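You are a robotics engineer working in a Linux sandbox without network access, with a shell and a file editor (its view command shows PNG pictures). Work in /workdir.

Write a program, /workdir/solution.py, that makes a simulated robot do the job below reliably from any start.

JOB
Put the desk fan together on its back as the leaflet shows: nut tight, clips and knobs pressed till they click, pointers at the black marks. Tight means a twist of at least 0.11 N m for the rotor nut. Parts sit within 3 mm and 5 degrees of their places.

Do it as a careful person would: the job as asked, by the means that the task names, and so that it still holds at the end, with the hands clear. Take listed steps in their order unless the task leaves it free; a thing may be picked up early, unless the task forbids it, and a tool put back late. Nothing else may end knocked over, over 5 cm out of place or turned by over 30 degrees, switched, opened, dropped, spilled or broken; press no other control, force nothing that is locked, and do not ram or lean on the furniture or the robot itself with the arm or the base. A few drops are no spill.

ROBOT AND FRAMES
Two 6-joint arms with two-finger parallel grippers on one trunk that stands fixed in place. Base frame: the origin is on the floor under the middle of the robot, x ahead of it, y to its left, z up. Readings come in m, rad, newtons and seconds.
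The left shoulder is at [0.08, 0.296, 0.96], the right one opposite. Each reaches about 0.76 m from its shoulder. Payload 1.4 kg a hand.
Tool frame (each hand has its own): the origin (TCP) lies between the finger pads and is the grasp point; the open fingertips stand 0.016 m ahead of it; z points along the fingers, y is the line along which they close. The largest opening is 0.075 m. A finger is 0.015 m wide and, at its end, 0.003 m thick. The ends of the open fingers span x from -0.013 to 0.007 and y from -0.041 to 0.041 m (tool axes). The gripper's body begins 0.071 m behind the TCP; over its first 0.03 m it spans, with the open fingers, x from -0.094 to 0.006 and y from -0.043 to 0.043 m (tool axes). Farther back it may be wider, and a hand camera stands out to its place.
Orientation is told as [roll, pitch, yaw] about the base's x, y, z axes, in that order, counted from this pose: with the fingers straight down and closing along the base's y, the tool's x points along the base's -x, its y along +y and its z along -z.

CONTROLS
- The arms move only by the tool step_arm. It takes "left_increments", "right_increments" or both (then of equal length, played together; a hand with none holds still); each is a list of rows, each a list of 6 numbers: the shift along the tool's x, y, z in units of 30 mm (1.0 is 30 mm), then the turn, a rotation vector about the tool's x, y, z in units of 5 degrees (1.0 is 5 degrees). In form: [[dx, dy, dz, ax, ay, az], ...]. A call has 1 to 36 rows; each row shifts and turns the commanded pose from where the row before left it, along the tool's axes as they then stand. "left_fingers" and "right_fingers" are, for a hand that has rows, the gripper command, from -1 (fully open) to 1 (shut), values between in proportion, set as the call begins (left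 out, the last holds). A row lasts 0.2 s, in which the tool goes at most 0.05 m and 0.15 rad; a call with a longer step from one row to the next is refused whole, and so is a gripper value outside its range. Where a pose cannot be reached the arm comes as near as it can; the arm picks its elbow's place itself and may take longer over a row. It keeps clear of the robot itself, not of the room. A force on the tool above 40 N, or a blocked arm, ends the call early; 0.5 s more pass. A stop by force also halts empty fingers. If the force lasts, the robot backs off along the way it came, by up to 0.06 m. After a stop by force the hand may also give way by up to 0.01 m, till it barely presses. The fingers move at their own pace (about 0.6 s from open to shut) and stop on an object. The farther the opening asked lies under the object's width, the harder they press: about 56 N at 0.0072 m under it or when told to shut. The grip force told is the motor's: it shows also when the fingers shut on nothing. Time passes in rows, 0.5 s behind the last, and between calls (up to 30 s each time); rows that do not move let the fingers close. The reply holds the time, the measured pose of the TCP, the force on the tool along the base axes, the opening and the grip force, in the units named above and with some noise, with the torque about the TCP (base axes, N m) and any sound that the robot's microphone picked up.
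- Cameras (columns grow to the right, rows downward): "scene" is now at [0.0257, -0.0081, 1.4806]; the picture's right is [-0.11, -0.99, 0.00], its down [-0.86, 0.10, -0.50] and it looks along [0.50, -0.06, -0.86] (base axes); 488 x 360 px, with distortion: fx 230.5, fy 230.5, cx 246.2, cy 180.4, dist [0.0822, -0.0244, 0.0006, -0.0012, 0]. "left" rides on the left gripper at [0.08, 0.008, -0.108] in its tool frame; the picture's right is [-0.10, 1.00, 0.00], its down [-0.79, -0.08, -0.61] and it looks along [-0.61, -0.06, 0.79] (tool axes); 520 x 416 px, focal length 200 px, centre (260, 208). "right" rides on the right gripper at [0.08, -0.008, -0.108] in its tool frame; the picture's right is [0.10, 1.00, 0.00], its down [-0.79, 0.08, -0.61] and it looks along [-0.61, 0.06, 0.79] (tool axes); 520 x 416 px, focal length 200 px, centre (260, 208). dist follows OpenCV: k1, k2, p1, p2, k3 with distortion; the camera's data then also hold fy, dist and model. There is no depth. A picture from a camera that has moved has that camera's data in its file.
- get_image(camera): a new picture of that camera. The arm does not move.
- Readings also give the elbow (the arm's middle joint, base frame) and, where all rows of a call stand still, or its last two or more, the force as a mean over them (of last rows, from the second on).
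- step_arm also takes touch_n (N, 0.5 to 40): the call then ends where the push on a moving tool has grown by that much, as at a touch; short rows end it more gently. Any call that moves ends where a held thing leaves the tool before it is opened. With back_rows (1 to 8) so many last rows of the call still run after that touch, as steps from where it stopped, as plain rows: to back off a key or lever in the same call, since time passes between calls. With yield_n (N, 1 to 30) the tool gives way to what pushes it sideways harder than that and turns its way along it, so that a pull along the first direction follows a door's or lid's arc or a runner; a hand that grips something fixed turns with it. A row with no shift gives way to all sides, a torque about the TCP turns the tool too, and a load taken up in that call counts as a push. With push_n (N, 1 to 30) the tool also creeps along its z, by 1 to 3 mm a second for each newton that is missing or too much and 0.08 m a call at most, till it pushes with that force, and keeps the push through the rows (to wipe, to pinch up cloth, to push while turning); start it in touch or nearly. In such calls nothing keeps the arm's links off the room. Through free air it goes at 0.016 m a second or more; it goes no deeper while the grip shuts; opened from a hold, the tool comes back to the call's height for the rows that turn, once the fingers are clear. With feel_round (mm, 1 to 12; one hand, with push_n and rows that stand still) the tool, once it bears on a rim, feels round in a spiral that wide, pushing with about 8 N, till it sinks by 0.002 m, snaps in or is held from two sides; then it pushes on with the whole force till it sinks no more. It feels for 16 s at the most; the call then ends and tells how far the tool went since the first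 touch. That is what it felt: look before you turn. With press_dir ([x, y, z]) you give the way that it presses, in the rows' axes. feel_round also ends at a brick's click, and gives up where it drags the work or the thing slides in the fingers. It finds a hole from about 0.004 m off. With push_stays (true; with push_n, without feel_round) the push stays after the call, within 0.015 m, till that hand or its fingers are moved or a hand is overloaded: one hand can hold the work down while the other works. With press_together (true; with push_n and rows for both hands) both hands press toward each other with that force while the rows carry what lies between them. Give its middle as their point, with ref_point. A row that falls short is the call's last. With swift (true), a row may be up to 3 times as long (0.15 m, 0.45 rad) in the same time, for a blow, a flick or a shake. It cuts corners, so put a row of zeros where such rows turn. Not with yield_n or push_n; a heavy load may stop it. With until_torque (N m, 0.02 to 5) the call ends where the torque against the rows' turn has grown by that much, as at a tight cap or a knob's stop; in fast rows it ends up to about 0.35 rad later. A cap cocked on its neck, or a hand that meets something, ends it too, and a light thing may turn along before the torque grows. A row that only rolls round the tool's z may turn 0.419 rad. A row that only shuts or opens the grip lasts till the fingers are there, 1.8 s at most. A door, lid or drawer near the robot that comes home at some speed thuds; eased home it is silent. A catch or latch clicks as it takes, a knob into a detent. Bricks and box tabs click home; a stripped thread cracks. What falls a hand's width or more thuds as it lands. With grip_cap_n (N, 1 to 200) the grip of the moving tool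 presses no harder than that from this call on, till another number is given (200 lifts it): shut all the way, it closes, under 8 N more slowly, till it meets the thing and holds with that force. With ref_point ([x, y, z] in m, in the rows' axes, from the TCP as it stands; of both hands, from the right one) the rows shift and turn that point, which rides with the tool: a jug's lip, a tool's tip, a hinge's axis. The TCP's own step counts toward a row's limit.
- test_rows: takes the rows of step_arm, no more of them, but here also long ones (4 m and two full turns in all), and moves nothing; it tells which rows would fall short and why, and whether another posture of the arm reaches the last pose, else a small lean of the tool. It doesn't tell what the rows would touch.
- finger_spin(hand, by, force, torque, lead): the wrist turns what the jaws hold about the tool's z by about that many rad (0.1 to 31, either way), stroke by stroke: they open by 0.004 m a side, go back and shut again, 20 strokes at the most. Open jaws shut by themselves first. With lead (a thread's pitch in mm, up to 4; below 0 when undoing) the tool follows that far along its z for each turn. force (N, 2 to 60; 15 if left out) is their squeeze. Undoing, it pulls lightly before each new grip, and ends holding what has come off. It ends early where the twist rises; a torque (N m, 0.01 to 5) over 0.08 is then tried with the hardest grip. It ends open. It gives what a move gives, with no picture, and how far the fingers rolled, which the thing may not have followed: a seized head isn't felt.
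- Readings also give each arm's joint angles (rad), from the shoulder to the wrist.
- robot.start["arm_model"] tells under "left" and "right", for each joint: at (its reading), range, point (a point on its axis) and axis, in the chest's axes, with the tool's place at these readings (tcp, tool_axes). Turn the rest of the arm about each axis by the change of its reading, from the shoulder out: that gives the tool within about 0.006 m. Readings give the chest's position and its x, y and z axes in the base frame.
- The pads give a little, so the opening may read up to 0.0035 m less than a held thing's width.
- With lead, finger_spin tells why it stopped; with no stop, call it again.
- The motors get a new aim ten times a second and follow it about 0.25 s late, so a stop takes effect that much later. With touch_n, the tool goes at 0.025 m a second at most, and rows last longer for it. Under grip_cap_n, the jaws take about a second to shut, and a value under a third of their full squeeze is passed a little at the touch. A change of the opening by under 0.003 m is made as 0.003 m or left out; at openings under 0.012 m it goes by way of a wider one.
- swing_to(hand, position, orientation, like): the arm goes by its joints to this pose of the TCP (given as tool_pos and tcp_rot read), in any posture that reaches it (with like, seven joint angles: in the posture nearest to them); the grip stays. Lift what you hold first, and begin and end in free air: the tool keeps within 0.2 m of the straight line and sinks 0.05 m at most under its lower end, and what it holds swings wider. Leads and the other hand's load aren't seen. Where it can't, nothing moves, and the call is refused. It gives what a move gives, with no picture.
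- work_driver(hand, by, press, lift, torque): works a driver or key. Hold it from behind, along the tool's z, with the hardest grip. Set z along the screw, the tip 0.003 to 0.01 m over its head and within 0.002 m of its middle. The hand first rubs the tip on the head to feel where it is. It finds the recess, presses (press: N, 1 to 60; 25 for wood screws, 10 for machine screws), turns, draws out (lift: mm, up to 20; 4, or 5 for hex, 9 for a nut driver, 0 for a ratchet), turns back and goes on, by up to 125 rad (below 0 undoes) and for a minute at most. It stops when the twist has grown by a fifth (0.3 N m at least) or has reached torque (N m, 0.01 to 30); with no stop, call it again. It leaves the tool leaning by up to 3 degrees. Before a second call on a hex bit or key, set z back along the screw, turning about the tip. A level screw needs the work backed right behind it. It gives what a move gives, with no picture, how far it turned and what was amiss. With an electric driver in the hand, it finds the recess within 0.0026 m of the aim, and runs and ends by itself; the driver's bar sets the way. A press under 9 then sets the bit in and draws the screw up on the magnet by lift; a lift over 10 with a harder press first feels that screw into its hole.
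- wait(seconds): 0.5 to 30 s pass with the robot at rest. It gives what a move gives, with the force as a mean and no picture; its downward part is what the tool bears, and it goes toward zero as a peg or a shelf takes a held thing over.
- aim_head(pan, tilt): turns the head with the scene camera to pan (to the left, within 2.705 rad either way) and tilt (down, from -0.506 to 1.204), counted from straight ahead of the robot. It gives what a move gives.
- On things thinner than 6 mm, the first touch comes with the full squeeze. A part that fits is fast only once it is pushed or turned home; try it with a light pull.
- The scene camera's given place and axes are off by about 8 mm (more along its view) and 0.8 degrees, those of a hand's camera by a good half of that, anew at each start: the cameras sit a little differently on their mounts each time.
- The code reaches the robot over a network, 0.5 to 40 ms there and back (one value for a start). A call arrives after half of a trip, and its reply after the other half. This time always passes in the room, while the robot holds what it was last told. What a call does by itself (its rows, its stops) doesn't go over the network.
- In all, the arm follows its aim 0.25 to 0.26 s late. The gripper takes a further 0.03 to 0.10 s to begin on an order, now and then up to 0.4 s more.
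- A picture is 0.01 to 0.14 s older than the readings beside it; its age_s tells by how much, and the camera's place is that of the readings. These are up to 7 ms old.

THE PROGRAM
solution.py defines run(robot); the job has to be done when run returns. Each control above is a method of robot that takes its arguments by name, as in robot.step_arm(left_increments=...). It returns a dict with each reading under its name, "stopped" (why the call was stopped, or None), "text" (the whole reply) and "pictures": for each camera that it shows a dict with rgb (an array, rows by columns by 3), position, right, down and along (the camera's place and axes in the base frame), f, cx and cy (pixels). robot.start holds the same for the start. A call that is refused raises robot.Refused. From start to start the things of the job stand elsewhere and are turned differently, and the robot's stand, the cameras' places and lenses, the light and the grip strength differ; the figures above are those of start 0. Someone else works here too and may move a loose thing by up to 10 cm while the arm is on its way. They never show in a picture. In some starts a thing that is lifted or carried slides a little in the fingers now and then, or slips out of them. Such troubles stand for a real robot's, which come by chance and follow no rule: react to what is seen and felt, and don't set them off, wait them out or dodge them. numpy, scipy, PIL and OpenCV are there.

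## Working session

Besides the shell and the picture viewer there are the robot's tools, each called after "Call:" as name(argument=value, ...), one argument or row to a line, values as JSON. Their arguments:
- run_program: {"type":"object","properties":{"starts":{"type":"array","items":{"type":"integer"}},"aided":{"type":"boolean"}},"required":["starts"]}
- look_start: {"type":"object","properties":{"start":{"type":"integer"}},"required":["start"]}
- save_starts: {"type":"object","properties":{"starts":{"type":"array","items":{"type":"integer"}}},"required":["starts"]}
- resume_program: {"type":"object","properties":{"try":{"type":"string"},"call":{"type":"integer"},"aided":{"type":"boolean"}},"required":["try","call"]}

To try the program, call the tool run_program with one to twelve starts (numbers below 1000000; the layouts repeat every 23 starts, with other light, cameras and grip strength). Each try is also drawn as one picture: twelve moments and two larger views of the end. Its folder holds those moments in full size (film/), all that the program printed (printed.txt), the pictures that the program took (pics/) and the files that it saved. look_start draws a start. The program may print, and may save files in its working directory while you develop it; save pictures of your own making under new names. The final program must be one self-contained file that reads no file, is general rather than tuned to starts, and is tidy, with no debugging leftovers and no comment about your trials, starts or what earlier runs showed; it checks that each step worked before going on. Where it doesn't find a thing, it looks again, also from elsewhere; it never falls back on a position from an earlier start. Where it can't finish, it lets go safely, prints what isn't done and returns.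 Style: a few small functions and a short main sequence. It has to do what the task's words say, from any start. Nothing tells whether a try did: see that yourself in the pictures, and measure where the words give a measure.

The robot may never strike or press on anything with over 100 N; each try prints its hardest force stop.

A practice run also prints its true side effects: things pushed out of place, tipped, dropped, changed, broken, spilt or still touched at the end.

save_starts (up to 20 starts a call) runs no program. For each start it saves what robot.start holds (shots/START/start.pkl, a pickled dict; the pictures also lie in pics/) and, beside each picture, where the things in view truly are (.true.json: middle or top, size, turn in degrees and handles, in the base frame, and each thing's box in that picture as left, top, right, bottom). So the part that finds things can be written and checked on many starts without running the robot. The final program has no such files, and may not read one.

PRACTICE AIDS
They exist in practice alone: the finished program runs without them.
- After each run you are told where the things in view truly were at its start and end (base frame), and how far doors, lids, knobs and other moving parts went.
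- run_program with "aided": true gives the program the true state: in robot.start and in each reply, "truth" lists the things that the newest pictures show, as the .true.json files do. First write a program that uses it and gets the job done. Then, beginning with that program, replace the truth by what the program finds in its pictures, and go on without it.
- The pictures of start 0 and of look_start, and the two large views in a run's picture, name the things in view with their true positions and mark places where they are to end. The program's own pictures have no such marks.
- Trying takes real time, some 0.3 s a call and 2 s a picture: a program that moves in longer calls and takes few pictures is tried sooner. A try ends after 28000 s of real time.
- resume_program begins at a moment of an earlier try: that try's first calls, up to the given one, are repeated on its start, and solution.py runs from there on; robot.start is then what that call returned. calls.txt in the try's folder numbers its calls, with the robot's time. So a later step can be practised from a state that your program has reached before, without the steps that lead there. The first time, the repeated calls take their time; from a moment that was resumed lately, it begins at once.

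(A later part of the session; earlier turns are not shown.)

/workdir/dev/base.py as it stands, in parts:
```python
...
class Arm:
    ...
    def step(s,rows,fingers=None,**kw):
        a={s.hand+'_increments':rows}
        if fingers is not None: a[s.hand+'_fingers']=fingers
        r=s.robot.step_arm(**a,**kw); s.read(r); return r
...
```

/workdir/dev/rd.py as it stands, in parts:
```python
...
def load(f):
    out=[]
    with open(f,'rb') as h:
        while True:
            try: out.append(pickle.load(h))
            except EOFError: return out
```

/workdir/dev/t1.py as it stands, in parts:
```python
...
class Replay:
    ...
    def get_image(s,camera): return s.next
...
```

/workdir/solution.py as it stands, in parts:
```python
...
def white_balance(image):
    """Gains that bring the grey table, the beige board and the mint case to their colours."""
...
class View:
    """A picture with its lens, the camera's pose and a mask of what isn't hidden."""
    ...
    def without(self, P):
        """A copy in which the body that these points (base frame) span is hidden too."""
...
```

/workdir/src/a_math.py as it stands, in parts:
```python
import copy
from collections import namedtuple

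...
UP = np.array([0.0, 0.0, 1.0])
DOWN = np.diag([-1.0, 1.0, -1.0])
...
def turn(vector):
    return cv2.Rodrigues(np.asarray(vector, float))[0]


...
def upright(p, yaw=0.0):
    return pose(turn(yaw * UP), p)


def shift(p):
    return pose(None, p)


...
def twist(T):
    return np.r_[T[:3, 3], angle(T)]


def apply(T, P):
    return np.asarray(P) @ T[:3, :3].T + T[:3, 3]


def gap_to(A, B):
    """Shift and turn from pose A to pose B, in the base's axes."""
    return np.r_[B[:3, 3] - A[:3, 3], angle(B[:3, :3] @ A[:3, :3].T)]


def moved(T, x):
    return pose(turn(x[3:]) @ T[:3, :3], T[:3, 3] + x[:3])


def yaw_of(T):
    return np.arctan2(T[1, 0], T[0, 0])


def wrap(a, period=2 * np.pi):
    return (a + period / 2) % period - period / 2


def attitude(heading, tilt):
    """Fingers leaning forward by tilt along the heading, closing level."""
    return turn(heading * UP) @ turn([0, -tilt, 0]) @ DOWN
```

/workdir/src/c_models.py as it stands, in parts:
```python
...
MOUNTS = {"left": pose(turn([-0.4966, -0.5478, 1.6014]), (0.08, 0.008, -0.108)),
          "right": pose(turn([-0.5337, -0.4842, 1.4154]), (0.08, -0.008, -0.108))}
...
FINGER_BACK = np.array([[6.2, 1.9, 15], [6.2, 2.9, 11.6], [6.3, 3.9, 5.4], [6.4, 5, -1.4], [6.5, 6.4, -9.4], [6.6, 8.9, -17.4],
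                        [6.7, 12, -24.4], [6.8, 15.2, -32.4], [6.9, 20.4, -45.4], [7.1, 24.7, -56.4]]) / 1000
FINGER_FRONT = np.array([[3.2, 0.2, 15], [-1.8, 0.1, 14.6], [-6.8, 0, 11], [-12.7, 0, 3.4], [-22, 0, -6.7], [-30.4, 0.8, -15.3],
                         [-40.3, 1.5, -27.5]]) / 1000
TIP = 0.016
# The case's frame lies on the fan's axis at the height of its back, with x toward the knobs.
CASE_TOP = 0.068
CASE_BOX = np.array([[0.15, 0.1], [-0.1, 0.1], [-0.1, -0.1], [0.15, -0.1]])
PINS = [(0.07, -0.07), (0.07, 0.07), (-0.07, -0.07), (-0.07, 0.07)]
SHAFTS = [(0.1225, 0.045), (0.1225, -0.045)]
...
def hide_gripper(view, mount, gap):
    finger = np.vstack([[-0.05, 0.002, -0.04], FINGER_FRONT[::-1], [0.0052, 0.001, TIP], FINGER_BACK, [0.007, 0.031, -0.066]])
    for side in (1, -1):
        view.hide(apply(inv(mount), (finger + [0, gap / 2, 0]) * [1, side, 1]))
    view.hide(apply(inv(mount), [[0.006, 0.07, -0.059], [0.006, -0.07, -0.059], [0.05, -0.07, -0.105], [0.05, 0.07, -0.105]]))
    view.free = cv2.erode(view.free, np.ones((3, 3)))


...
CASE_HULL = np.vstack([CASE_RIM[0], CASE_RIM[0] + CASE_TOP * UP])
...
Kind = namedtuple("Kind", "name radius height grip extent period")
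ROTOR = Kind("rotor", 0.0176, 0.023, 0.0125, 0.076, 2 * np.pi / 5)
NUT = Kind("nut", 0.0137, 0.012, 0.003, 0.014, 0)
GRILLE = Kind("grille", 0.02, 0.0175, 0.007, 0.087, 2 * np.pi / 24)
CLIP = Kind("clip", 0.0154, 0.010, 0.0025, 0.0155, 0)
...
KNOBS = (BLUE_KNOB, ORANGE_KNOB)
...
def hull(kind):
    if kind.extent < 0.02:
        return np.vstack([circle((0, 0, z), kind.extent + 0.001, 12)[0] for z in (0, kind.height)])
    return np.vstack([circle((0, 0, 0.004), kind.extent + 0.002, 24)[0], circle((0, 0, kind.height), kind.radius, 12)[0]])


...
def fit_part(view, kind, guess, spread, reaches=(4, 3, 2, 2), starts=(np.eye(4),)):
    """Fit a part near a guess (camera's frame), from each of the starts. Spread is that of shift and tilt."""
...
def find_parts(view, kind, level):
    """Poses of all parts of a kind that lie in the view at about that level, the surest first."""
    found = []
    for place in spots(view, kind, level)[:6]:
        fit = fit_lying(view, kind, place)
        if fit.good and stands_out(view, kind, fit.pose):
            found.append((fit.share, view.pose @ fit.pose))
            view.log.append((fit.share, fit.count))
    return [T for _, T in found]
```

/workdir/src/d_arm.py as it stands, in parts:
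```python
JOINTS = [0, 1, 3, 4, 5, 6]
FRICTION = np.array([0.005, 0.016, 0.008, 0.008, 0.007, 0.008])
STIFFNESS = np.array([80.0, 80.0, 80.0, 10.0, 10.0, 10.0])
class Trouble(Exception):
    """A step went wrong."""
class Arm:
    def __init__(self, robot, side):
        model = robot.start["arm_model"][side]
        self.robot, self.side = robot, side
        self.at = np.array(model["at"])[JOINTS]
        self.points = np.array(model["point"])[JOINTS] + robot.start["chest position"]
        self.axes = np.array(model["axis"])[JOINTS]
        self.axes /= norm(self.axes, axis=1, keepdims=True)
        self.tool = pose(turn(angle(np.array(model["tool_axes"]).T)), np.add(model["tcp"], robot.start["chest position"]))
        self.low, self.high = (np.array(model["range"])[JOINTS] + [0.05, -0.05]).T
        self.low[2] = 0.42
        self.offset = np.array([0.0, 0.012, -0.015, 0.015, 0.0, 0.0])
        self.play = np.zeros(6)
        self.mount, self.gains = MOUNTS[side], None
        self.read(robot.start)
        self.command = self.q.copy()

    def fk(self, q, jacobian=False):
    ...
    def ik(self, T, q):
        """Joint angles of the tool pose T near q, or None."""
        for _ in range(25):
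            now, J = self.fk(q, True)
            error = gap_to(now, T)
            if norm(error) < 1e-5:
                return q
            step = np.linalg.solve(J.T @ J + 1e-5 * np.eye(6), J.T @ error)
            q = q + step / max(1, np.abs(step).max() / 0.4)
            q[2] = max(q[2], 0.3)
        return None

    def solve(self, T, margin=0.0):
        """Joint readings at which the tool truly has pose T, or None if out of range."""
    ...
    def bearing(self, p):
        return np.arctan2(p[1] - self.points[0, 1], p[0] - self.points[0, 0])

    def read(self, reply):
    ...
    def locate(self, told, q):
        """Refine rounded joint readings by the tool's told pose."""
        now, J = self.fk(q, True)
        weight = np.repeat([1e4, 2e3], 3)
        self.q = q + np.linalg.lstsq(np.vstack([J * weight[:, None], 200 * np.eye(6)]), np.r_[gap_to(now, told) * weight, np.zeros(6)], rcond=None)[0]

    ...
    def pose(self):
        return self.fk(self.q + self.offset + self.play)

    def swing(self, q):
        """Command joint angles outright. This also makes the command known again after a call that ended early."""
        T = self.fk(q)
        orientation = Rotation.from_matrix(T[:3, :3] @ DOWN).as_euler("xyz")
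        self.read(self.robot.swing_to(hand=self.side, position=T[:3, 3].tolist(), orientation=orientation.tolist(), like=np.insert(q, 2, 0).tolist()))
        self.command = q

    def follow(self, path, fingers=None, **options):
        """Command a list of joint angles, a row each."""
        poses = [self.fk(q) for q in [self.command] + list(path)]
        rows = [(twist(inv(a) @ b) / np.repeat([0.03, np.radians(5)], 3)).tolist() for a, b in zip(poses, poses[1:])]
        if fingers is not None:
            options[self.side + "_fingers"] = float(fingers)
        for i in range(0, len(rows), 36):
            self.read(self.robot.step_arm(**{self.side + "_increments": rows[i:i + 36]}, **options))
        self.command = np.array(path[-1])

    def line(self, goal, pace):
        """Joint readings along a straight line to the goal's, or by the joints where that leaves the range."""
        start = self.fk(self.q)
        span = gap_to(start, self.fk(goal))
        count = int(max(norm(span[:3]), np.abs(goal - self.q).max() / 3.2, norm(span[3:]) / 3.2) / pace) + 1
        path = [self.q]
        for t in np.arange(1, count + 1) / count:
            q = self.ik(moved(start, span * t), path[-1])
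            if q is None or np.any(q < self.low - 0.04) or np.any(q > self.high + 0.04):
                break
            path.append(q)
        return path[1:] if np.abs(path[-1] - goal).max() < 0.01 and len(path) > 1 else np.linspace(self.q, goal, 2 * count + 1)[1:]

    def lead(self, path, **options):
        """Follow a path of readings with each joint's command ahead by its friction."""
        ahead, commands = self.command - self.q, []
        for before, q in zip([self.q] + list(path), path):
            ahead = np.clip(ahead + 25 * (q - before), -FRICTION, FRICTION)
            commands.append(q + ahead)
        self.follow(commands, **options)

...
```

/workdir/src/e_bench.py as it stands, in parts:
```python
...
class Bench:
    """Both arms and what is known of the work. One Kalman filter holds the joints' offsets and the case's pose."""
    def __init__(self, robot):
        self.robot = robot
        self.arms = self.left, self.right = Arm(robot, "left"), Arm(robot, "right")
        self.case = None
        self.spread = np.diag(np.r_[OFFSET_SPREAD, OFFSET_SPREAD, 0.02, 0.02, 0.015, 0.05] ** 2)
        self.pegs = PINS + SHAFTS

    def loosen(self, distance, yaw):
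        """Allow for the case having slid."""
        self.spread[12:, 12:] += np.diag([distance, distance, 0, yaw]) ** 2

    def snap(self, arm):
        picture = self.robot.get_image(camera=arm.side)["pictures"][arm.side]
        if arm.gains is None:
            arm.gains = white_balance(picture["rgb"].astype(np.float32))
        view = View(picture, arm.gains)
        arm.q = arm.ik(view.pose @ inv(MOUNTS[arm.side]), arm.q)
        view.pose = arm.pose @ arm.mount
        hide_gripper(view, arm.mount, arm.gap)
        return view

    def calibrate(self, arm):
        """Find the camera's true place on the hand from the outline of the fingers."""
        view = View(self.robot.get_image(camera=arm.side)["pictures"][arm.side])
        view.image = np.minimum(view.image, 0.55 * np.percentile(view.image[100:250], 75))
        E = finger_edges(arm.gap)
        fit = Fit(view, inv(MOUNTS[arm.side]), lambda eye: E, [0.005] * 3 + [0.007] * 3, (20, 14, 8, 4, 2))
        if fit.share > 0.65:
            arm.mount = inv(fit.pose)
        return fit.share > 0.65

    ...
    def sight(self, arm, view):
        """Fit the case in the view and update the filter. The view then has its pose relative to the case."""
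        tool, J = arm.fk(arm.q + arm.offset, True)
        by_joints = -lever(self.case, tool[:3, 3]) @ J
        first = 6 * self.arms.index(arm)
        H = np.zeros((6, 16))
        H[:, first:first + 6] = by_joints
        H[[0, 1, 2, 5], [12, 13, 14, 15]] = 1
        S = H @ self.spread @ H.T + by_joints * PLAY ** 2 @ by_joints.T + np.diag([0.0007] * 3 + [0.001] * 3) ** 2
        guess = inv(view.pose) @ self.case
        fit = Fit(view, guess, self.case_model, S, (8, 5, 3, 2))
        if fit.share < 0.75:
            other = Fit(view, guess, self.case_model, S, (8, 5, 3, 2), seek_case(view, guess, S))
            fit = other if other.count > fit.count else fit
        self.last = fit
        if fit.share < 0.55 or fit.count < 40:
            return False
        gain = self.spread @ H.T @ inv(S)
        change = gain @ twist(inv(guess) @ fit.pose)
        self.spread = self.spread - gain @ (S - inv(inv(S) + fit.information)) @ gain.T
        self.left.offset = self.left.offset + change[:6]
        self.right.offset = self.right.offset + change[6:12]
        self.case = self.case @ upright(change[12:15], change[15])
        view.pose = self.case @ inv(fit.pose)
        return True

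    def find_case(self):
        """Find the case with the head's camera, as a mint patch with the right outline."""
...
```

```bash
cd /workdir && cat runs/011_start2/dbg.txt
```

```text
swing lag [-2.1  6.5 -9.3 -5.7 -5.4 -2.1] err None F [ 0.9 -1.1 -0.1] [0.03 0.06 0.03] None
go lag [ 3.8 11.3 -7.1 -9.4  5.5  5.2] err [-0.4 -0.4 -1.8  0.8  5.   2. ] F [-6.3  0.4 -1.2] [-0.05  0.01 -0.05] None
go lag [  7.   15.1 -12.    7.8  -1.4  -6.1] err [-1.   0.6 -1.7 -2.   6.4 -2. ] F [-8.6  2.8 -1.6] [-0.02 -0.09  0.09] None
(0, 0, -15) lag [  3.2  12.6  15.5 -15.3   8.1   4.7] err [-0.5 -1.2  0.1 -1.   3.8  0.8] F [-1.1  0.2  1.2] [-0.01  0.06 -0.01] None
(0, 0, -8) lag [ -4.1   7.7  17.9 -14.9   4.1  -7.1] err [ 0.6  0.8 -1.6  4.8  3.8  1.3] F [ 5.  -1.4  1. ] [-0.05  0.09  0.01] None
(2, 0, -4) lag [-2.9 17.8  3.8 -6.8 -3.5 -6. ] err [-0.4  0.8 -0.3 -1.7  2.  -1.2] F [-1.5  0.3  1.7] [0.02 0.04 0.03] None
(-2, 2, -4) lag [ -3.7 -21.5  12.7 -15.4   8.1  -2.2] err [-0.8  0.8 -1.8  3.2  7.6 -1.9] F [ 4.5 -1.6  0.3] [-0.01  0.06 -0.03] None
(0, -2, 0) lag [  3.9 -16.7  -9.9  -9.    2.1   2.6] err [-0.8  0.3 -1.   3.4  2.3  5.9] F [-3.2  2.5 -1. ] [ 0.05  0.   -0.03] None
(-2, 0, 0) lag [  4.7 -16.4   0.3  -0.2  -4.8  -6.3] err [-0.5 -0.3 -2.1 -1.1  0.7 -2.8] F [-2.2  1.4 -1. ] [-0.03 -0.05 -0.01] None
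(2, 0, 0) lag [ -1.3  21.8 -24.9  14.8   7.    1. ] err [-1.6  2.8 -1.9  1.9  4.   3.1] F [-2.9  0.8  0.3] [0.03 0.05 0.04] None
(1, 0, 0) lag [  3.8  15.  -11.2   5.1   2.7   2. ] err [-2.1 -0.6 -1.7 -0.5  7.9 -3.6] F [-3.2  1.1 -0.6] [-0.01  0.01  0.05] None
(0, 1, 0) lag [ -3.7 -18.3  -4.   -9.1   4.1  -6.6] err [ 1.   0.9 -0.   2.8 -1.7  1.3] F [-7.4  1.6 -0.9] [-0.04 -0.07  0.02] None
(0, 0, 3) lag [  3.3 -14.4  -9.7   6.8  -4.6   5.7] err [-1.1 -1.1  0.2 -2.5  2.4 -0.6] F [-4.   1.5 -1.3] [ 0.03 -0.11  0.02] None
(0, 0, -3) lag [-4.  14.9  2.8 -0.1  2.1 -8.7] err [ 0.7  1.1 -1.7  3.3 -3.   3.8] F [-6.8  3.4 -0.1] [ 0.02 -0.03  0.07] None
(0, 0, 30) lag [  2.3 -17.3 -13.9  11.9  -6.3  -5.8] err [-1.2 -1.1 -2.2  1.6  3.  -4.9] F [-0.1  0.1 -2.1] [-0.01 -0.06  0.03] None
(0, 0, -20) lag [ -3.4  11.9  14.6 -11.8   5.3   9.6] err [ 0.9  0.9 -0.3  2.5  0.4  0.9] F [ 2.4 -1.4  1.8] [ 0.01  0.06 -0.04] None
wait lag [ -2.9  10.2  15.2 -12.7   5.6  10. ] err [ 0.8  1.2 -1.   3.2  2.3  0.9] F [ 0.  -0.4  1.8] [ 0.02  0.06 -0.01] None
go lag [ -3.4  14.1 -11.2   7.7  -6.7  -4.1] err [-1.1  0.9 -1.9  1.   5.3 -2.1] F [-1.9 -0.6  0.2] [0.03 0.   0.02] None
go lag [ 1.1 14.8  8.1 -5.  -1.2  5. ] err [ 0.6 -1.7 -0.4  1.1 -1.7 -0.1] F [1.7 0.7 1.3] [-0.02  0.09 -0.06] None
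down lag [-2.5 12.3  9.4 -9.  -4.6 -4.1] err [-0.5  1.1 -1.5 -0.8  3.2 -2. ] F [-1.7  0.1  1.9] [0.02 0.06 0.07] None
down lag [ 2.9 17.2 -1.4  0.   5.9  4. ] err [-1.1 -1.1 -1.6 -0.7  0.3  2. ] F [0.7 0.  1.7] [-0.04  0.04 -0.06] None
down lag [ -3.6  12.7  -9.9 -10.2  -5.3  -5.1] err [-1.9  0.5 -2.3 -0.7  7.2 -2. ] F [-5.4 -1.   0.7] [-0.03  0.07  0.03] None
down lag [ 2.4 16.   4.1 -1.5  5.9  3.4] err [ 0.7 -1.3 -0.4 -0.7 -3.7  2. ] F [2.2 0.4 1. ] [ 0.02  0.07 -0.02] None
down lag [-3.  19.9 -5.6 -9.9 -5.4 -6.5] err [ 0.2  0.9  1.7 -0.8 -1.7 -0. ] F [-0.7  0.3  2.6] [0.04 0.04 0.06] None
F5 lag [-0.3 29.  20.8 27.   1.4  1.7] err [-0.7 -0.2 -0.7 -0.   4.9 -2. ] F [ 0.8 -0.3  5.3] [ 0.04  0.02 -0.03] None
   K [700.6  96.4  85.6  18.9  31.6  18.9]
F10 lag [-2.6 61.  30.8 66.8 -0.2  0.5] err [-1.6 -1.1 -2.2  1.8  4.9 -2.2] F [-3.2 -0.2 10.2] [-0.01 -0.07 -0.01] None
   K [   5.6   74.5   60.5   -0.4 -159.4   -9.1]
F20 lag [ -1.1 117.   70.3 120.7  -0.9   1.3] err [-4.3 -0.  -5.2  3.7 18.9 -0.3] F [-1.2 -0.4 18.1] [ 0.05  0.   -0.02] None
   K [174.1  75.6  67.8   7.3 -55.4  16.8]
F30 lag [ -1.5 186.3 109.2 191.8   1.6   2.3] err [-0.4 -0.  -0.7  4.5  3.  -1.9] F [0.  0.  6.1] [0.04 0.1  0.01] stopped in row 4 (left hand): the arm was blocked (hand on something outside); the commanded pose is now the measured one
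   K [ -6.9  15.9  15.2   1.6 -22.2   3.6]
F20 lag [ -1.7 169.8  55.5 194.9  -0.3  -0. ] err [ 18.1   0.9  22.5   9.4 -93.1   0.2] F [-1.6 -0.5 -0.9] [-0.05 -0.04  0.06] None
   K [   89.1    -4.4   -14.4    -2.1  -288.6 70383.8]
F5 lag [ -2.8 216.4 -33.5 245.7  -0.7  -1.4] err [  58.9    2.3  103.1   22.  -346.2   -0.6] F [ 7.   1.  -0.9] [-0.01  0.13 -0.04] None
   K [-95.7   3.8 -63.    6.  124.8 -52.8]
F0 lag [ -4.  229.5 -64.5 261.2  -0.9   0.1] err [  68.5    2.2  130.2   27.  -425.4   -3.5] F [ 8.1  1.1 -0.3] [-0.04  0.1  -0.02] None
   K [-75.8   6.  -41.9   6.9  76.7 363.3]
```

```bash
cd /workdir && python - <<'EOF'
s=open('src/d_arm.py').read()
s=s.replace("FRICTION = np.array([0.005, 0.016, 0.008, 0.008, 0.007, 0.008])","FRICTION = np.array([0.004, 0.013, 0.010, 0.008, 0.006, 0.006])")
s=s.replace("        self.play = np.zeros(6)\n","        self.play = np.zeros(6)\n        self.lag = np.array([-FRICTION, FRICTION])\n        self.kind, self.held = None, None\n")
i=s.index("    def follow(self")
j=s.index("    def line(self")
s=s[:i]+'''    def follow(self, path, opening=None, **options):
        """Command a list of joint angles, a row each. Returns what the robot told."""
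        poses = [self.fk(q) for q in [self.command] + list(path)]
        rows = [(twist(inv(a) @ b) / np.repeat([0.03, np.radians(5)], 3)).tolist() for a, b in zip(poses, poses[1:])]
        if opening is not None:
            options[self.side + "_fingers"] = float(np.clip(1 - opening / 0.0375, -1, 1))
        self.command = np.array(path[-1])
        for i in range(0, len(rows), 36):
            reply = self.robot.step_arm(**{self.side + "_increments": rows[i:i + 36]}, **options)
            self.read(reply)
            if reply["stopped"] or "push_n" in options:
                self.swing(self.q)
                break
        return reply

    def grip(self, opening, **options):
        return self.follow([self.command], opening, **options)

'''+s[j:]
i=s.index("    def lead(self")
s=s[:i]+'''    def lead(self, path, free=True, **options):
        """Follow a path of readings with each joint's command ahead by its friction, which is learnt in free air."""
        ahead, commands = self.command - self.q, []
        for before, q in zip([self.q] + list(path), path):
            ahead = np.clip(ahead + 15 * (q - before), *self.lag)
            commands.append(q + ahead)
        reply = self.follow(commands, **options)
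        if free and not reply["stopped"]:
            self.lag = self.lag + 0.5 * (ahead == self.lag) * np.clip(path[-1] - self.q, -FRICTION, FRICTION)
            self.lag = np.clip(self.lag, np.outer([-2.5, 0], FRICTION), np.outer([0, 2.5], FRICTION))
        return reply

    def aim(self, T):
        q = self.solve(T)
        if q is None:
            raise Trouble(f"the {self.side} hand can't reach {T[:3, 3].round(3)}")
        return q

    def move(self, T, pace=0.025, **options):
        return self.lead(self.line(self.aim(T), pace), **options)

    def rise(self, height, **options):
        """Go straight up to that height, and back toward the shoulder where the reach asks for it."""
        T = shift(max(height - self.pose[2, 3], 0) * UP) @ self.pose
        back = -turn(self.bearing(T[:3, 3]) * UP)[:, 0]
        poses = [shift(back * distance) @ T for distance in np.arange(0, 0.05, 0.005)]
        self.move(next((T for T in poses if self.solve(T) is not None), T), **options)

    def strain(self, T):
        """How near the pose brings the joints to their limits."""
        q = self.solve(T, 0.03)
        return np.inf if q is None else np.exp(-np.minimum(q - self.low, self.high - q) / 0.2).sum()
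'''
s=s.replace("        for _ in range(25):\n","        for _ in range(14):\n")
open('src/d_arm.py','w').write(s)

s=open('src/e_bench.py').read()
i=s.index("    def snap(self")
j=s.index("    def calibrate(self")
s=s[:i]+'''    def look(self, arm):
        """A view from the hand's camera, placed by the case where that shows in it."""
        picture = self.robot.get_image(camera=arm.side)["pictures"][arm.side]
        if arm.gains is None:
            arm.gains = white_balance(picture["rgb"].astype(np.float32))
        view = View(picture, arm.gains)
        arm.locate(view.pose @ inv(MOUNTS[arm.side]), arm.q)
        arm.play = np.zeros(6)
        view.pose = arm.pose @ arm.mount
        hide_gripper(view, arm.mount, arm.gap)
        clear = view
        for kind, T in self.fitted:
            clear = clear.without(apply(self.case @ T, hull(kind))) if kind.extent < 0.02 and T[2, 3] > 0.06 else clear
        if arm.kind:
            clear = clear.without(apply(arm.pose @ arm.held, hull(arm.kind)))
        view.sighted = self.sight(arm, clear)
        view.pose = arm.pose @ arm.mount
        return view

'''+s[j:]
s=s.replace('''        view.pose = self.case @ inv(fit.pose)
        return True''','''        arm.play = np.linalg.lstsq(J, gap_to(arm.pose, self.case @ inv(arm.mount @ fit.pose)), rcond=None)[0]
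        return True''')
s=s.replace(" The view then has its pose relative to the case."," The arm's pose then holds relative to the case.")
s=s.replace("        self.pegs = PINS + SHAFTS\n","        self.pegs = PINS + SHAFTS\n        self.loose, self.fitted = [], []\n")
s=s.replace("        self.last = fit\n","        self.last = fit  #dev\n")
open('src/e_bench.py','w').write(s)

s=open('src/c_models.py').read()
s=s.replace("            view.log.append((fit.share, fit.count))\n","").replace("    return [T for _, T in found]","    return [T for _, T in sorted(found, key=lambda pair: -pair[0])]")
s=s.replace('''ROTOR = Kind(''','''Part = namedtuple("Part", "kind pose")
ROTOR = Kind(''',1)
open('src/c_models.py','w').write(s)
EOF
cat > src/f_plan.py <<'EOF'


GRIP_POINT = np.array([0.0, 0.0, 0.009])
TRAVEL = 0.135


def grip_pose(kind, heading, tilt):
    """The tool's pose when it holds a part that stands at the origin."""
    R = attitude(heading, tilt)
    return pose(R, np.r_[-(R @ GRIP_POINT)[:2], kind.grip - (R @ [0.006, 0, TIP])[2]])


def opening_for(kind):
    return 2 * kind.radius + 0.014


def hand_points(gap):
    """Points that outline the fingers, the gripper's body and its camera, in the tool's frame."""
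    front = np.interp(-FINGER_BACK[:, 2], -FINGER_FRONT[:, 2], FINGER_FRONT[:, 0])
    finger = np.vstack([np.c_[FINGER_BACK[:, 0] * (1 - t) + front * t, FINGER_BACK[:, 1:]] for t in (0, 0.5, 1)]) + [0, gap / 2, 0]
    body = [[x, 0.043, -0.071] for x in (-0.094, -0.044, 0.006)]
    camera = [[0.08 + x, 0.03, -0.108 + z] for x in (-0.02, 0.02) for z in (-0.02, 0.02)]
    half = np.vstack([finger, body, camera])
    return np.vstack([half, half * [1, -1, 1]])


def clearance(bench, points, ignore=None):
    """How far each point is from the case and the loose parts."""
    local = apply(inv(bench.case), points)
    side = norm((np.abs(local[:, :2] - [0.025, 0]) - [0.108, 0.083]).clip(0), axis=1) - 0.017
    distance = np.maximum(np.maximum(side, WELL - norm(local[:, :2], axis=1)), local[:, 2] - CASE_TOP)
    for part in bench.loose:
        if part is not ignore:
            offset = points - part.pose[:3, 3]
            distance = np.minimum(distance, np.maximum(norm(offset[:, :2], axis=1) - part.kind.extent, offset[:, 2] - part.kind.height))
    return distance


def aloft(bench, T):
    """The pose T raised to the height at which the hand travels."""
    return shift((bench.case[2, 3] + TRAVEL - T[2, 3]) * UP) @ T


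def awkwardness(bench, arm, T, gap, ignore=None):
    """A cost of working at the tool pose T: tight room, joints near their limits, and a turned wrist."""
    room = clearance(bench, apply(T, hand_points(gap)), ignore)
    strain = arm.strain(T) if room.min() > -0.002 else np.inf
    if strain < np.inf:
        strain = max(strain, arm.strain(aloft(bench, T)))
    swerve = wrap(np.arctan2(-T[0, 1], T[1, 1]) - arm.bearing(T[:3, 3]))
    return strain + 0.3 * swerve ** 2 + 3 * (1 - room[room.size // 2 - 1::-1][:0].sum() - min(room.min() / 0.012, 1)) ** 2


def seatings(kind, seat):
    """All poses in which the part is right on its seat."""
    return [seat @ upright((0, 0, 0), yaw) for yaw in np.arange(0, 6.28, kind.period or np.pi / 12)]


def plan_place(bench, arm, kind, held, seat):
    """The cost and the pose of the best way to bring a held part to its seat."""
    options = [(awkwardness(bench, arm, T @ inv(held), opening_for(kind)), T) for T in seatings(kind, seat)
               if abs(wrap(np.arctan2(*((T @ inv(held))[:2, 1] * [-1, 1])) - arm.bearing(T[:3, 3]))) < 1.5]
    return min(options, key=lambda option: option[0], default=(np.inf, None))


def plan_pick(bench, arm, part, seat, tilts=np.arange(0, 42, 4)):
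    """The cost and the best tool pose for taking a part so that it can go on to its seat."""
    kind, options = part.kind, []
    base = part.pose @ upright((0, 0, 0), -yaw_of(part.pose))
    for tilt in np.radians(tilts):
        tools = [base @ grip_pose(kind, arm.bearing(base[:3, 3]) + swerve, tilt) for swerve in np.radians(np.arange(-36, 37, 12))]
        costs = [awkwardness(bench, arm, T, opening_for(kind), part) + 2 * tilt ** 2 for T in tools]
        for i in np.argsort(costs)[:1 if kind.period < 0.5 else 7]:
            if costs[i] < min([np.inf] + [cost for cost, _ in options]):
                options.append((costs[i] + plan_place(bench, arm, kind, inv(tools[i]) @ part.pose, seat)[0], tools[i]))
    return min(options, key=lambda option: option[0], default=(np.inf, None))


def plan_drag(bench, path):
    """The arm and the grip on the case's wall that carry it farthest along a path of poses, and how many steps that is."""
    options = []
    for arm in bench.arms:
        for side, across, tilt in product((1, 2, 3), (1, -1), (0.1, 0.25, 0.4, 0.52)):
            grip = upright((0, 0, 0), side * np.pi / 2) @ pose(attitude(across * np.pi / 2, tilt), (0.0915, 0, CASE_TOP - 0.006))
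            strains = list(takewhile(np.isfinite, (arm.strain(T @ grip) for T in path)))
            while strains and np.isinf(arm.strain(aloft(bench, path[len(strains) - 1] @ grip))):
                strains.pop()
            if strains and arm.strain(aloft(bench, path[0] @ grip)) < np.inf:
                options.append((len(strains) - max(strains) - tilt, arm, grip, len(strains)))
    if not options:
        raise Trouble("the case is out of reach")
    return max(options, key=lambda option: option[0])[1:]
EOF
sed -i 's/1 - room\[room.size \/\/ 2 - 1::-1\]\[:0\].sum() - min/1 - min/' src/f_plan.py
sed -i 's/^from collections import namedtuple/from collections import namedtuple\nfrom itertools import product, takewhile/' src/a_math.py
sed -i 's/^CASE_TOP = 0.068/CASE_TOP = 0.068\nWELL = 0.083/' src/c_models.py
cat > src/g_hands.py <<'EOF'


def over(bench, arm, x, y, z, heading, tilt):
    """A tool pose given for the left arm, mirrored for the right, with z above the board."""
    side = 1 if arm is bench.left else -1
    return pose(attitude(side * np.radians(heading), np.radians(tilt)), (x, side * y, bench.case[2, 3] + z))


def park(bench, arm):
    arm.rise(bench.case[2, 3] + TRAVEL)
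    arm.move(over(bench, arm, 0.33, 0.36, 0.25, 0, 10), 0.035)


def note_parts(bench, view, kinds):
    """Add what the view shows of these kinds to the loose parts."""
    view = view.without(apply(bench.case, CASE_HULL))
    for kind in kinds:
        clear = view
        for other in bench.loose:
            if other.kind.extent > 0.02 and other.kind is not kind:
                clear = clear.without(apply(other.pose, hull(other.kind)))
        for T in find_parts(clear, kind, bench.case[2, 3]):
            bench.loose = [part for part in bench.loose if norm((part.pose - T)[:2, 3]) > 0.02] + [Part(kind, T)]


def drag_case(bench, goal):
    """Slide the case over the board by its wall."""
    for _ in range(5):
        span = gap_to(bench.case, goal)
        if norm(span[:2]) < 0.008 and abs(span[5]) < 0.08:
            return
        count = int(max(norm(span[:2]) / 0.015, abs(span[5]) / 0.09)) + 1
        path = [moved(bench.case, span * t / count) for t in range(count + 1)]
        arm, grip, count = plan_drag(bench, path)
        say("drag", arm.side, count, len(path), mm(twist(grip)))  #dev
        for other in bench.arms:
            if other is not arm:
                park(bench, other)
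        arm.move(aloft(bench, bench.case @ grip), opening=0.044)
        bench.look(arm)
        arm.move(shift(0.04 * UP) @ bench.case @ grip)
        bench.look(arm)
        arm.move(bench.case @ grip, 0.012)
        arm.grip(0)
        say(" grip", arm.gap, mm(gap_to(bench.case @ grip, arm.pose)))  #dev
        if not 0.012 < arm.gap < 0.024:
            bench.loosen(0.01, 0.05)
        else:
            goals = [arm.aim(T @ grip) for T in path[1:count]]
            arm.lead(np.vstack([np.linspace(a, b, 3)[1:] for a, b in zip([arm.q] + goals, goals)]), free=False)
            for _ in range(2):
                arm.follow([arm.command + np.clip(goals[-1] - arm.q, -0.04, 0.04)])
            arm.follow(np.linspace(arm.command, arm.q, 3)[1:])
            found = arm.pose @ inv(grip)
            bench.case = upright(np.r_[found[:2, 3], bench.case[2, 3]], yaw_of(found))
            bench.loosen(0.006, 0.06)
        arm.grip(0.044)
        arm.rise(bench.case[2, 3] + TRAVEL)
        bench.look(arm)
        say(" case", mm(twist(bench.case)), mm(gap_to(goal, bench.case)))  #dev


def refit(view, part, spread):
    fit = fit_part(view, part.kind, inv(view.pose) @ part.pose, spread, (8, 5, 3, 2, 2))
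    say("  refit", fit.good, fit.count, round(fit.share, 2), mm(gap_to(part.pose, view.pose @ fit.pose)))  #dev
    return Part(part.kind, view.pose @ fit.pose) if fit.good else None


def pick(bench, arm, part, seat):
    """Take a loose part. Returns whether the hand then holds it."""
    kind = part.kind
    cost, tool = plan_pick(bench, arm, part, seat)
    say("pick", kind.name, cost, mm(twist(inv(pose(DOWN)) @ tool)))  #dev
    grip = inv(part.pose) @ tool
    arm.move(aloft(bench, tool), opening=opening_for(kind))
    bench.loose = [other for other in bench.loose if other is not part]
    for height in (0.035, 0.0):
        part = refit(bench.look(arm), part, [0.004, 0.004, 0.001, 0.005, 0.005])
        if part is None:
            return False
        arm.move(shift(height * UP) @ part.pose @ grip, 0.015 if height else 0.008)
        say("  at", mm(gap_to(shift(height * UP) @ part.pose @ grip, arm.pose)), arm.force)  #dev
    arm.grip(0)
    arm.kind, arm.held = kind, inv(arm.pose) @ part.pose
    part = refit(bench.look(arm), part, [0.003, 0.003, 0.001, 0.01, 0.01])
    say("  gap", arm.gap, arm.force)  #dev
    if part is None:
        return False
    arm.held = inv(arm.pose) @ part.pose
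    say("  held", mm(twist(arm.held)), mm(gap_to(inv(grip), arm.held)))  #dev
    arm.rise(bench.case[2, 3] + TRAVEL)
    return True


def hover(bench, arm, seat, heights):
    """Bring the held part to each of the heights above its seat (case frame), looking before each step."""
    for height in heights:
        view = bench.look(arm)
        fit = fit_part(view, arm.kind, inv(arm.mount) @ arm.held, [0.001, 0.001, 0.0005, 0.005, 0.005])
        say("  hover", view.sighted, bench.last.count, round(bench.last.share, 2), fit.good, fit.count, round(fit.share, 2), mm(gap_to(arm.held, arm.mount @ fit.pose)),  #dev
            "off", mm(gap_to(seat, inv(bench.case) @ view.pose @ fit.pose)))  #dev
        if fit.good:
            arm.held = arm.mount @ fit.pose
        if height is not None:
            arm.move(bench.case @ shift(height * UP) @ seat @ inv(arm.held), 0.012)
EOF
cat > dev/log.py <<'EOF'
import pickle,base64,zlib
_out=open('dbg.txt','w')
np.set_printoptions(linewidth=200,suppress=True,precision=4)
def say(*a): print(_N[0],*a,file=_out,flush=True)
def mm(x): return np.r_[np.asarray(x)[:3]*1000,np.degrees(np.asarray(x)[3:])].round(1)
def AT(x,y,z,h,t): return pose(attitude(np.radians(h),np.radians(t)),(x,y,z))
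_N=[0]; _T=[None]
class Logged:
    def __init__(s,robot):
        s._r=robot; s.start=robot.start; s.Refused=robot.Refused; s._f=open('log.pkl','wb')
        pickle.dump(('start',{},robot.start,None),s._f)
    def __getattr__(s,name):
        f=getattr(s._r,name)
        def g(*a,**k):
            r=f(*a,**k); _N[0]+=1
            pickle.dump((name,k,r,None),s._f); s._f.flush()
            if r.get('truth'): _T[0]=r['truth']
            if r.get('stopped'): say('STOPPED',r['stopped'])
            snd=[l for l in r['text'].split('\n') if 'sound' in l or 'click' in l or 'thud' in l or 'crack' in l]
            if snd: say('SOUND',snd)
            return r
        return g
def true(name):
    for x in _T[0] or []:
        if name in x['name'] and 'centre' in x: say('   TRUE',x['name'],x['centre'],'yaw',x['yaw'],'tilt',x.get('tilt'),x.get('foot_top_z'))
def _plain(x):
    if isinstance(x,Kind): return ('KIND',x.name)
    if isinstance(x,Part): return ('PART',x.kind.name,x.pose)
    if isinstance(x,list): return [_plain(y) for y in x]
    return x
def _rich(x):
    K={k.name:k for k in (ROTOR,NUT,GRILLE,CLIP)+KNOBS}
    if isinstance(x,tuple) and isinstance(x[0],str): return K[x[1]] if x[0]=='KIND' else Part(K[x[1]],x[2])
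    if isinstance(x,list): return [_rich(y) for y in x]
    return x
def checkpoint(b):
    st=[{k:_plain(v) for k,v in o.__dict__.items() if k not in('robot','arms','left','right','last','reply')} for o in (b,b.left,b.right)]
    open('ck_%d.pkl'%_N[0],'wb').write(pickle.dumps((_N[0],st))); say('CHECKPOINT')
def restore(robot):
    _N[0],st=pickle.loads(base64.b64decode(STATE))
    b=Bench.__new__(Bench); b.arms=b.left,b.right=Arm.__new__(Arm),Arm.__new__(Arm)
    for o,d in zip((b,b.left,b.right),st):
        o.__dict__.update({k:_rich(v) for k,v in d.items()}); o.robot=robot
    return b
EOF
cat > dev/build.sh <<'EOF'
#!/bin/bash
# usage: build.sh [experiment file [checkpoint file]]; without arguments: the final program
cd /workdir
if [ -z "$1" ]; then cat src/*.py | grep -v '#dev$' > solution.py; else cat src/*.py dev/log.py "$1" > solution.py; fi
if [ -n "$2" ]; then echo "STATE='$(base64 -w0 $2)'" >> solution.py; fi
python -c "import ast;ast.parse(open('/workdir/solution.py').read())"
EOF
cat > dev/e8.py <<'EOF'
def run(robot):
    robot=Logged(robot); b=Bench(robot); L,R=b.arms
    robot.aim_head(pan=0,tilt=0.85)
    L.swing(L.aim(AT(0.33,0.36,1.0,0,10))); R.swing(R.aim(AT(0.33,-0.36,1.0,0,10)))
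    say(b.find_case(),mm(twist(b.case)))
    for A,kinds in ((R,(GRILLE,CLIP)),(L,(ROTOR,NUT,CLIP)+KNOBS)):
        for i,p in enumerate([(0.44,0.28,0.24,0,15),(0.48,0.12,0.23,-35,15),(0.52,0.27,0.16,0,20)]):
            A.move(over(b,A,*p),0.035)
            if i==0: say('cal',b.calibrate(A))
            v=b.look(A); note_parts(b,v,kinds); say(v.sighted,mm(twist(b.case)))
        if A is R: park(b,A)
    for p in b.loose: say(p.kind.name,mm(twist(p.pose)))
    checkpoint(b)
    drag_case(b,upright(b.case[:3,3]+[-0.085,0.01,0]))
    true('case'); checkpoint(b)
    seat=shift([0,0,0.022])@upright((0,0,0),-np.pi/2)
    part=[p for p in b.loose if p.kind is ROTOR][0]
    say(pick(b,L,part,b.case@seat)); true('rotor')
    cost,T=plan_place(b,L,ROTOR,L.held,b.case@seat); seat=inv(b.case)@T
    L.move(aloft(b,T@inv(L.held)))
    hover(b,L,seat,[0.055,0.037,None]); true('fan rotor'); true('case')
    checkpoint(b)
EOF
dev/build.sh dev/e8.py && cat > dev/t6.py <<'EOF'
exec(open('/workdir/dev/env.py').read())
class R0: pass
r=R0(); r.start=load('runs/011_start2/log.pkl')[0][2]
for yc in (0.05,-0.1):
    b=Bench(r); b.case=upright((0.57,yc,0.748))
    b.loose=[Part(ROTOR,upright((0.65,yc+0.215,0.748),-1.57)),Part(NUT,upright((0.535,yc+0.15,0.748))),Part(CLIP,upright((0.49,yc+.21,0.748)))]
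    goal=upright((0.485,yc+0.01,0.748)); span=gap_to(b.case,goal); t0=time.time()
    a,g,n=plan_drag(b,[moved(b.case,span*t/6) for t in range(7)]); print(a.side,mm(twist(g)),n,time.time()-t0)
    b.case=goal
    for p,z in zip(b.loose,(0.022,0.046)):
        t0=time.time(); c,T=plan_pick(b,b.left,p,b.case@shift([0,0,z])); print(p.kind.name,c,None if T is None else (np.degrees(np.arccos(-T[2,2])),np.degrees(np.arctan2(-T[0,1],T[1,1]))),time.time()-t0)
    goal=upright((0.52,yc+0.01,0.748),np.pi/2)
    for i in range(3):
        span=gap_to(b.case,goal); k=int(abs(span[5])/0.09)+1; path=[moved(b.case,span*t/k) for t in range(k+1)]; t0=time.time()
        a,g,n=plan_drag(b,path); print(a.side,g[:3,3].round(2),np.degrees(np.arccos(-g[2,2])),n,len(path),time.time()-t0); b.case=path[n-1]
        if n==len(path): break
EOF
python dev/t6.py
```

```text
left [-91.5   0.   62.  124.3 124.3  -6.2] 7 0.2607386112213135
rotor 0.9219672940875687 (np.float64(36.0), np.float64(8.625572262932277)) 0.3287646770477295
nut 1.0482654142176582 (np.float64(36.0), np.float64(-47.86070295213898)) 0.34241533279418945
left [-0.09  0.    0.06] 29.79380534680281 19 19 0.5186870098114014
right [ -91.5    0.    62.  -124.3  124.3    6.2] 7 0.2548403739929199
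rotor 1.2193657985568167 (np.float64(40.00000000000001), np.float64(-17.38607914340937)) 0.375917911529541
nut 0.910107376556587 (np.float64(32.0), np.float64(-63.729710787657346)) 0.3986937999725342
right [0.   0.09 0.06] 22.91831180523293 19 19 0.4875521659851074
```

```bash
cd /workdir && sed -i 's|self.high - q) / 0.2).sum()|self.high - q) / 0.12).sum()|' src/d_arm.py && sed -i 's/+ 2 \* tilt \*\* 2 for T in tools/+ 4 * tilt ** 2 for T in tools/; s/room.min() \/ 0.012, 1/room.min() \/ 0.008, 1/' src/f_plan.py && python dev/t6.py && dev/build.sh dev/e8.py
```

```text
left [-91.5   0.   62.  124.3 124.3  -6.2] 7 0.2497704029083252
rotor 1.364321288705774 (np.float64(32.0), np.float64(8.625572262932277)) 0.2931556701660156
nut 1.4337480628342758 (np.float64(32.0), np.float64(-47.86070295213898)) 0.300567626953125
left [-0.09  0.    0.06] 29.79380534680281 19 19 0.4623219966888428
right [ -91.5    0.    62.  -124.3  124.3    6.2] 7 0.2466115951538086
rotor 1.8777815543542542 (np.float64(36.0), np.float64(-17.38607914340937)) 0.2980051040649414
nut 1.2047321260366746 (np.float64(27.999999999999996), np.float64(-63.729710787657346)) 0.3627314567565918
right [0.   0.09 0.06] 22.91831180523293 19 19 0.4930295944213867
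```

Call:
run_program(
  starts=[2],
  aided=true,
)

```text
start 2: the program ran to its end; ended at 59 s after 48 calls; force stops 0; side effects: bf rotor is still touched; picture: runs/012_start2/film.png
truly, at the start (base frame, m): fan rotor middle [0.649, 0.211, 0.76], turned -90.0 degrees; front grille middle [0.645, -0.22, 0.758], turned -90.0 degrees; rotor nut middle [0.535, 0.15, 0.755], turned 180.0 degrees; grille clip middle [0.51, -0.15, 0.754], turned 180.0 degrees; grille clip middle [0.495, -0.215, 0.754], turned 180.0 degrees; grille clip middle [0.604, -0.409, 0.746], turned -69.0 degrees; grille clip middle [0.49, 0.21, 0.754], turned 180.0 degrees; speed knob middle [0.535, 0.275, 0.756], turned -55.0 degrees; timer knob middle [0.475, 0.275, 0.756], turned -55.0 degrees; room door lever middle [0.338, -0.684, 1.021], turned to -0.0 degrees (shut 0.0, open 40.0); yellow t-shirt middle [0.593, 0.46, 0.792], its own corners (two of the hem, then the upper outer ends) [[0.704, 0.485, 0.795], [0.701, 0.41, 0.789], [0.621, 0.393, 0.791], [0.624, 0.523, 0.792]], the middle of its top edge [0.705, 0.462, 0.791], 27% lying open; folded t-shirt middle [0.613, 0.452, 0.771], turned -89.0 degrees; folded t-shirt middle [0.611, 0.455, 0.75], turned -91.0 degrees
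truly, at the end (base frame, m): fan rotor middle [0.492, -0.001, 0.829], turned -90.0 degrees; front grille middle [0.652, -0.237, 0.758], turned -84.0 degrees; rotor nut middle [0.535, 0.15, 0.755], turned 180.0 degrees; grille clip middle [0.5, -0.193, 0.754], turned -157.0 degrees; grille clip middle [0.494, -0.223, 0.754], turned 178.0 degrees; grille clip middle [0.604, -0.409, 0.746], turned -69.0 degrees; grille clip middle [0.49, 0.21, 0.754], turned 180.0 degrees; speed knob middle [0.535, 0.275, 0.756], turned -55.0 degrees; timer knob middle [0.475, 0.275, 0.756], turned -55.0 degrees; desk fan case middle [0.475, -0.073, 0.786], turned -102.0 degrees; drying board middle [0.595, 0.0, 0.744], turned -90.0 degrees
truly, parts that move: room door lever turns from 0 (shut) to 40 (open) degrees: -0 at the start, -0 to -0 on the way, -0 at the end
```

```bash
cd /workdir && cat runs/012_start2/dbg.txt; tail -22 runs/012_start2/calls.txt | cut -c1-150
```

```text
4 True [577.  -11.  755.7   0.    0.   -0.5]
6 cal True
7 True [568.5  -2.8 746.8   0.    0.   -0. ]
9 True [567.6  -3.6 745.9   0.    0.    0. ]
11 True [567.5  -4.8 746.5   0.    0.   -0.3]
15 cal True
16 True [567.2  -2.4 745.8   0.    0.   -0.1]
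18 True [565.7   2.1 743.8   0.    0.   -0.1]
20 True [565.2   2.8 743.8   0.    0.    0. ]
20 grille [ 641.8 -225.2  746.5    0.1   -0.3   -0.3]
20 clip [ 595.  -410.6  744.2    0.4    0.3   -0. ]
20 clip [ 506.2 -154.9  747.8   -0.4    0.2   -0. ]
20 clip [ 490.5 -219.9  748.5   -0.2    0.3   -0. ]
20 rotor [645.4 218.1 743.5  -0.2   0.1  54. ]
20 nut [529.5 153.3 744.1  -0.3  -0.3   0. ]
20 clip [484.6 213.3 744.9   0.2   0.2   0. ]
20 blue knob [529.2 278.3 744.7  -0.    0.2  34.4]
20 orange knob [474.4 279.7 739.5   4.5 -18.1  42.2]
20 CHECKPOINT
20 drag left 7 7 [-91.5   0.   62.  119.7 119.7 -15. ]
28  grip 0.0193 [-1.5  1.  -5.   0.1  0.6  0.5]
35  case [476.7  12.1 744.5   0.    0.   -0.5] [-3.5 -0.7  0.7  0.   0.  -0.5]
35    TRUE desk fan case [0.509, 0.008, 0.786] yaw -90.0 tilt 0 [0.748, 0.824]
35 CHECKPOINT
35 pick rotor 1.3651714752747004 [-640.9  219.8 -772.7    5.8  -31.8   19.4]
37   refit True 96 0.82 [ 0.4  0.9  1.3  0.  -0.1 -0.4]
38   at [-0.3 -0.7  1.5  0.1 -0.2 -0.2] [2.2 0.  1. ]
39   refit True 98 0.73 [-0.5  1.5  1.1 -0.  -0.1  0.3]
40   at [-0.6 -1.   0.7 -0.1  0.1 -0.2] [ 1.6 -0.7  1.1]
42   refit False 71 0.61 [ 1.4  1.  -0.1  0.2 -0.6  0.1]
42   gap 0.0335 [-1.6 -0.2  1.5]
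42 False
42    TRUE fan rotor [0.652, 0.211, 0.76] yaw -90.0 tilt 1 [0.747, 0.773]
42    TRUE rotor nut [0.535, 0.15, 0.755] yaw 180.0 tilt 0 [0.748, 0.762]
44   hover False 8 0.09 False 83 0.7 [-0.5 -0.6 -0.1  0.  -0.3  0.2] off [-1.7 -1.2 82.2  0.1 -0.1  0. ]
46   hover False 7 0.03 False 86 0.73 [-0.5 -0.6 -0.1  0.  -0.4  0.3] off [-1.2  1.3 52.   0.6  0.4 -0.2]
48   hover False 10 0.05 False 86 0.72 [-0.4 -0.7 -0.2 -0.  -0.2  0.2] off [ 8.2 -7.4 48.5 -1.2 -2.3 -0.1]
48    TRUE fan rotor [0.492, -0.001, 0.829] yaw -90.0 tilt 3 [0.812, 0.845]
48    TRUE desk fan case [0.475, -0.073, 0.786] yaw -102.0 tilt 0 [0.748, 0.824]
48 CHECKPOINT
27 35.3 s step_arm
28 36.3 s step_arm
29 39.2 s step_arm
30 39.9 s step_arm
31 40.7 s step_arm
32 41.6 s step_arm
33 42.5 s step_arm
34 43.9 s step_arm
35 43.9 s get_image
36 48.0 s step_arm
37 48.0 s get_image
38 49.9 s step_arm
39 49.9 s get_image
40 51.5 s step_arm
41 52.9 s step_arm
42 53.0 s get_image
43 56.1 s step_arm
44 56.1 s get_image
45 57.4 s step_arm
46 57.4 s get_image
47 58.6 s step_arm
48 58.6 s get_image
```

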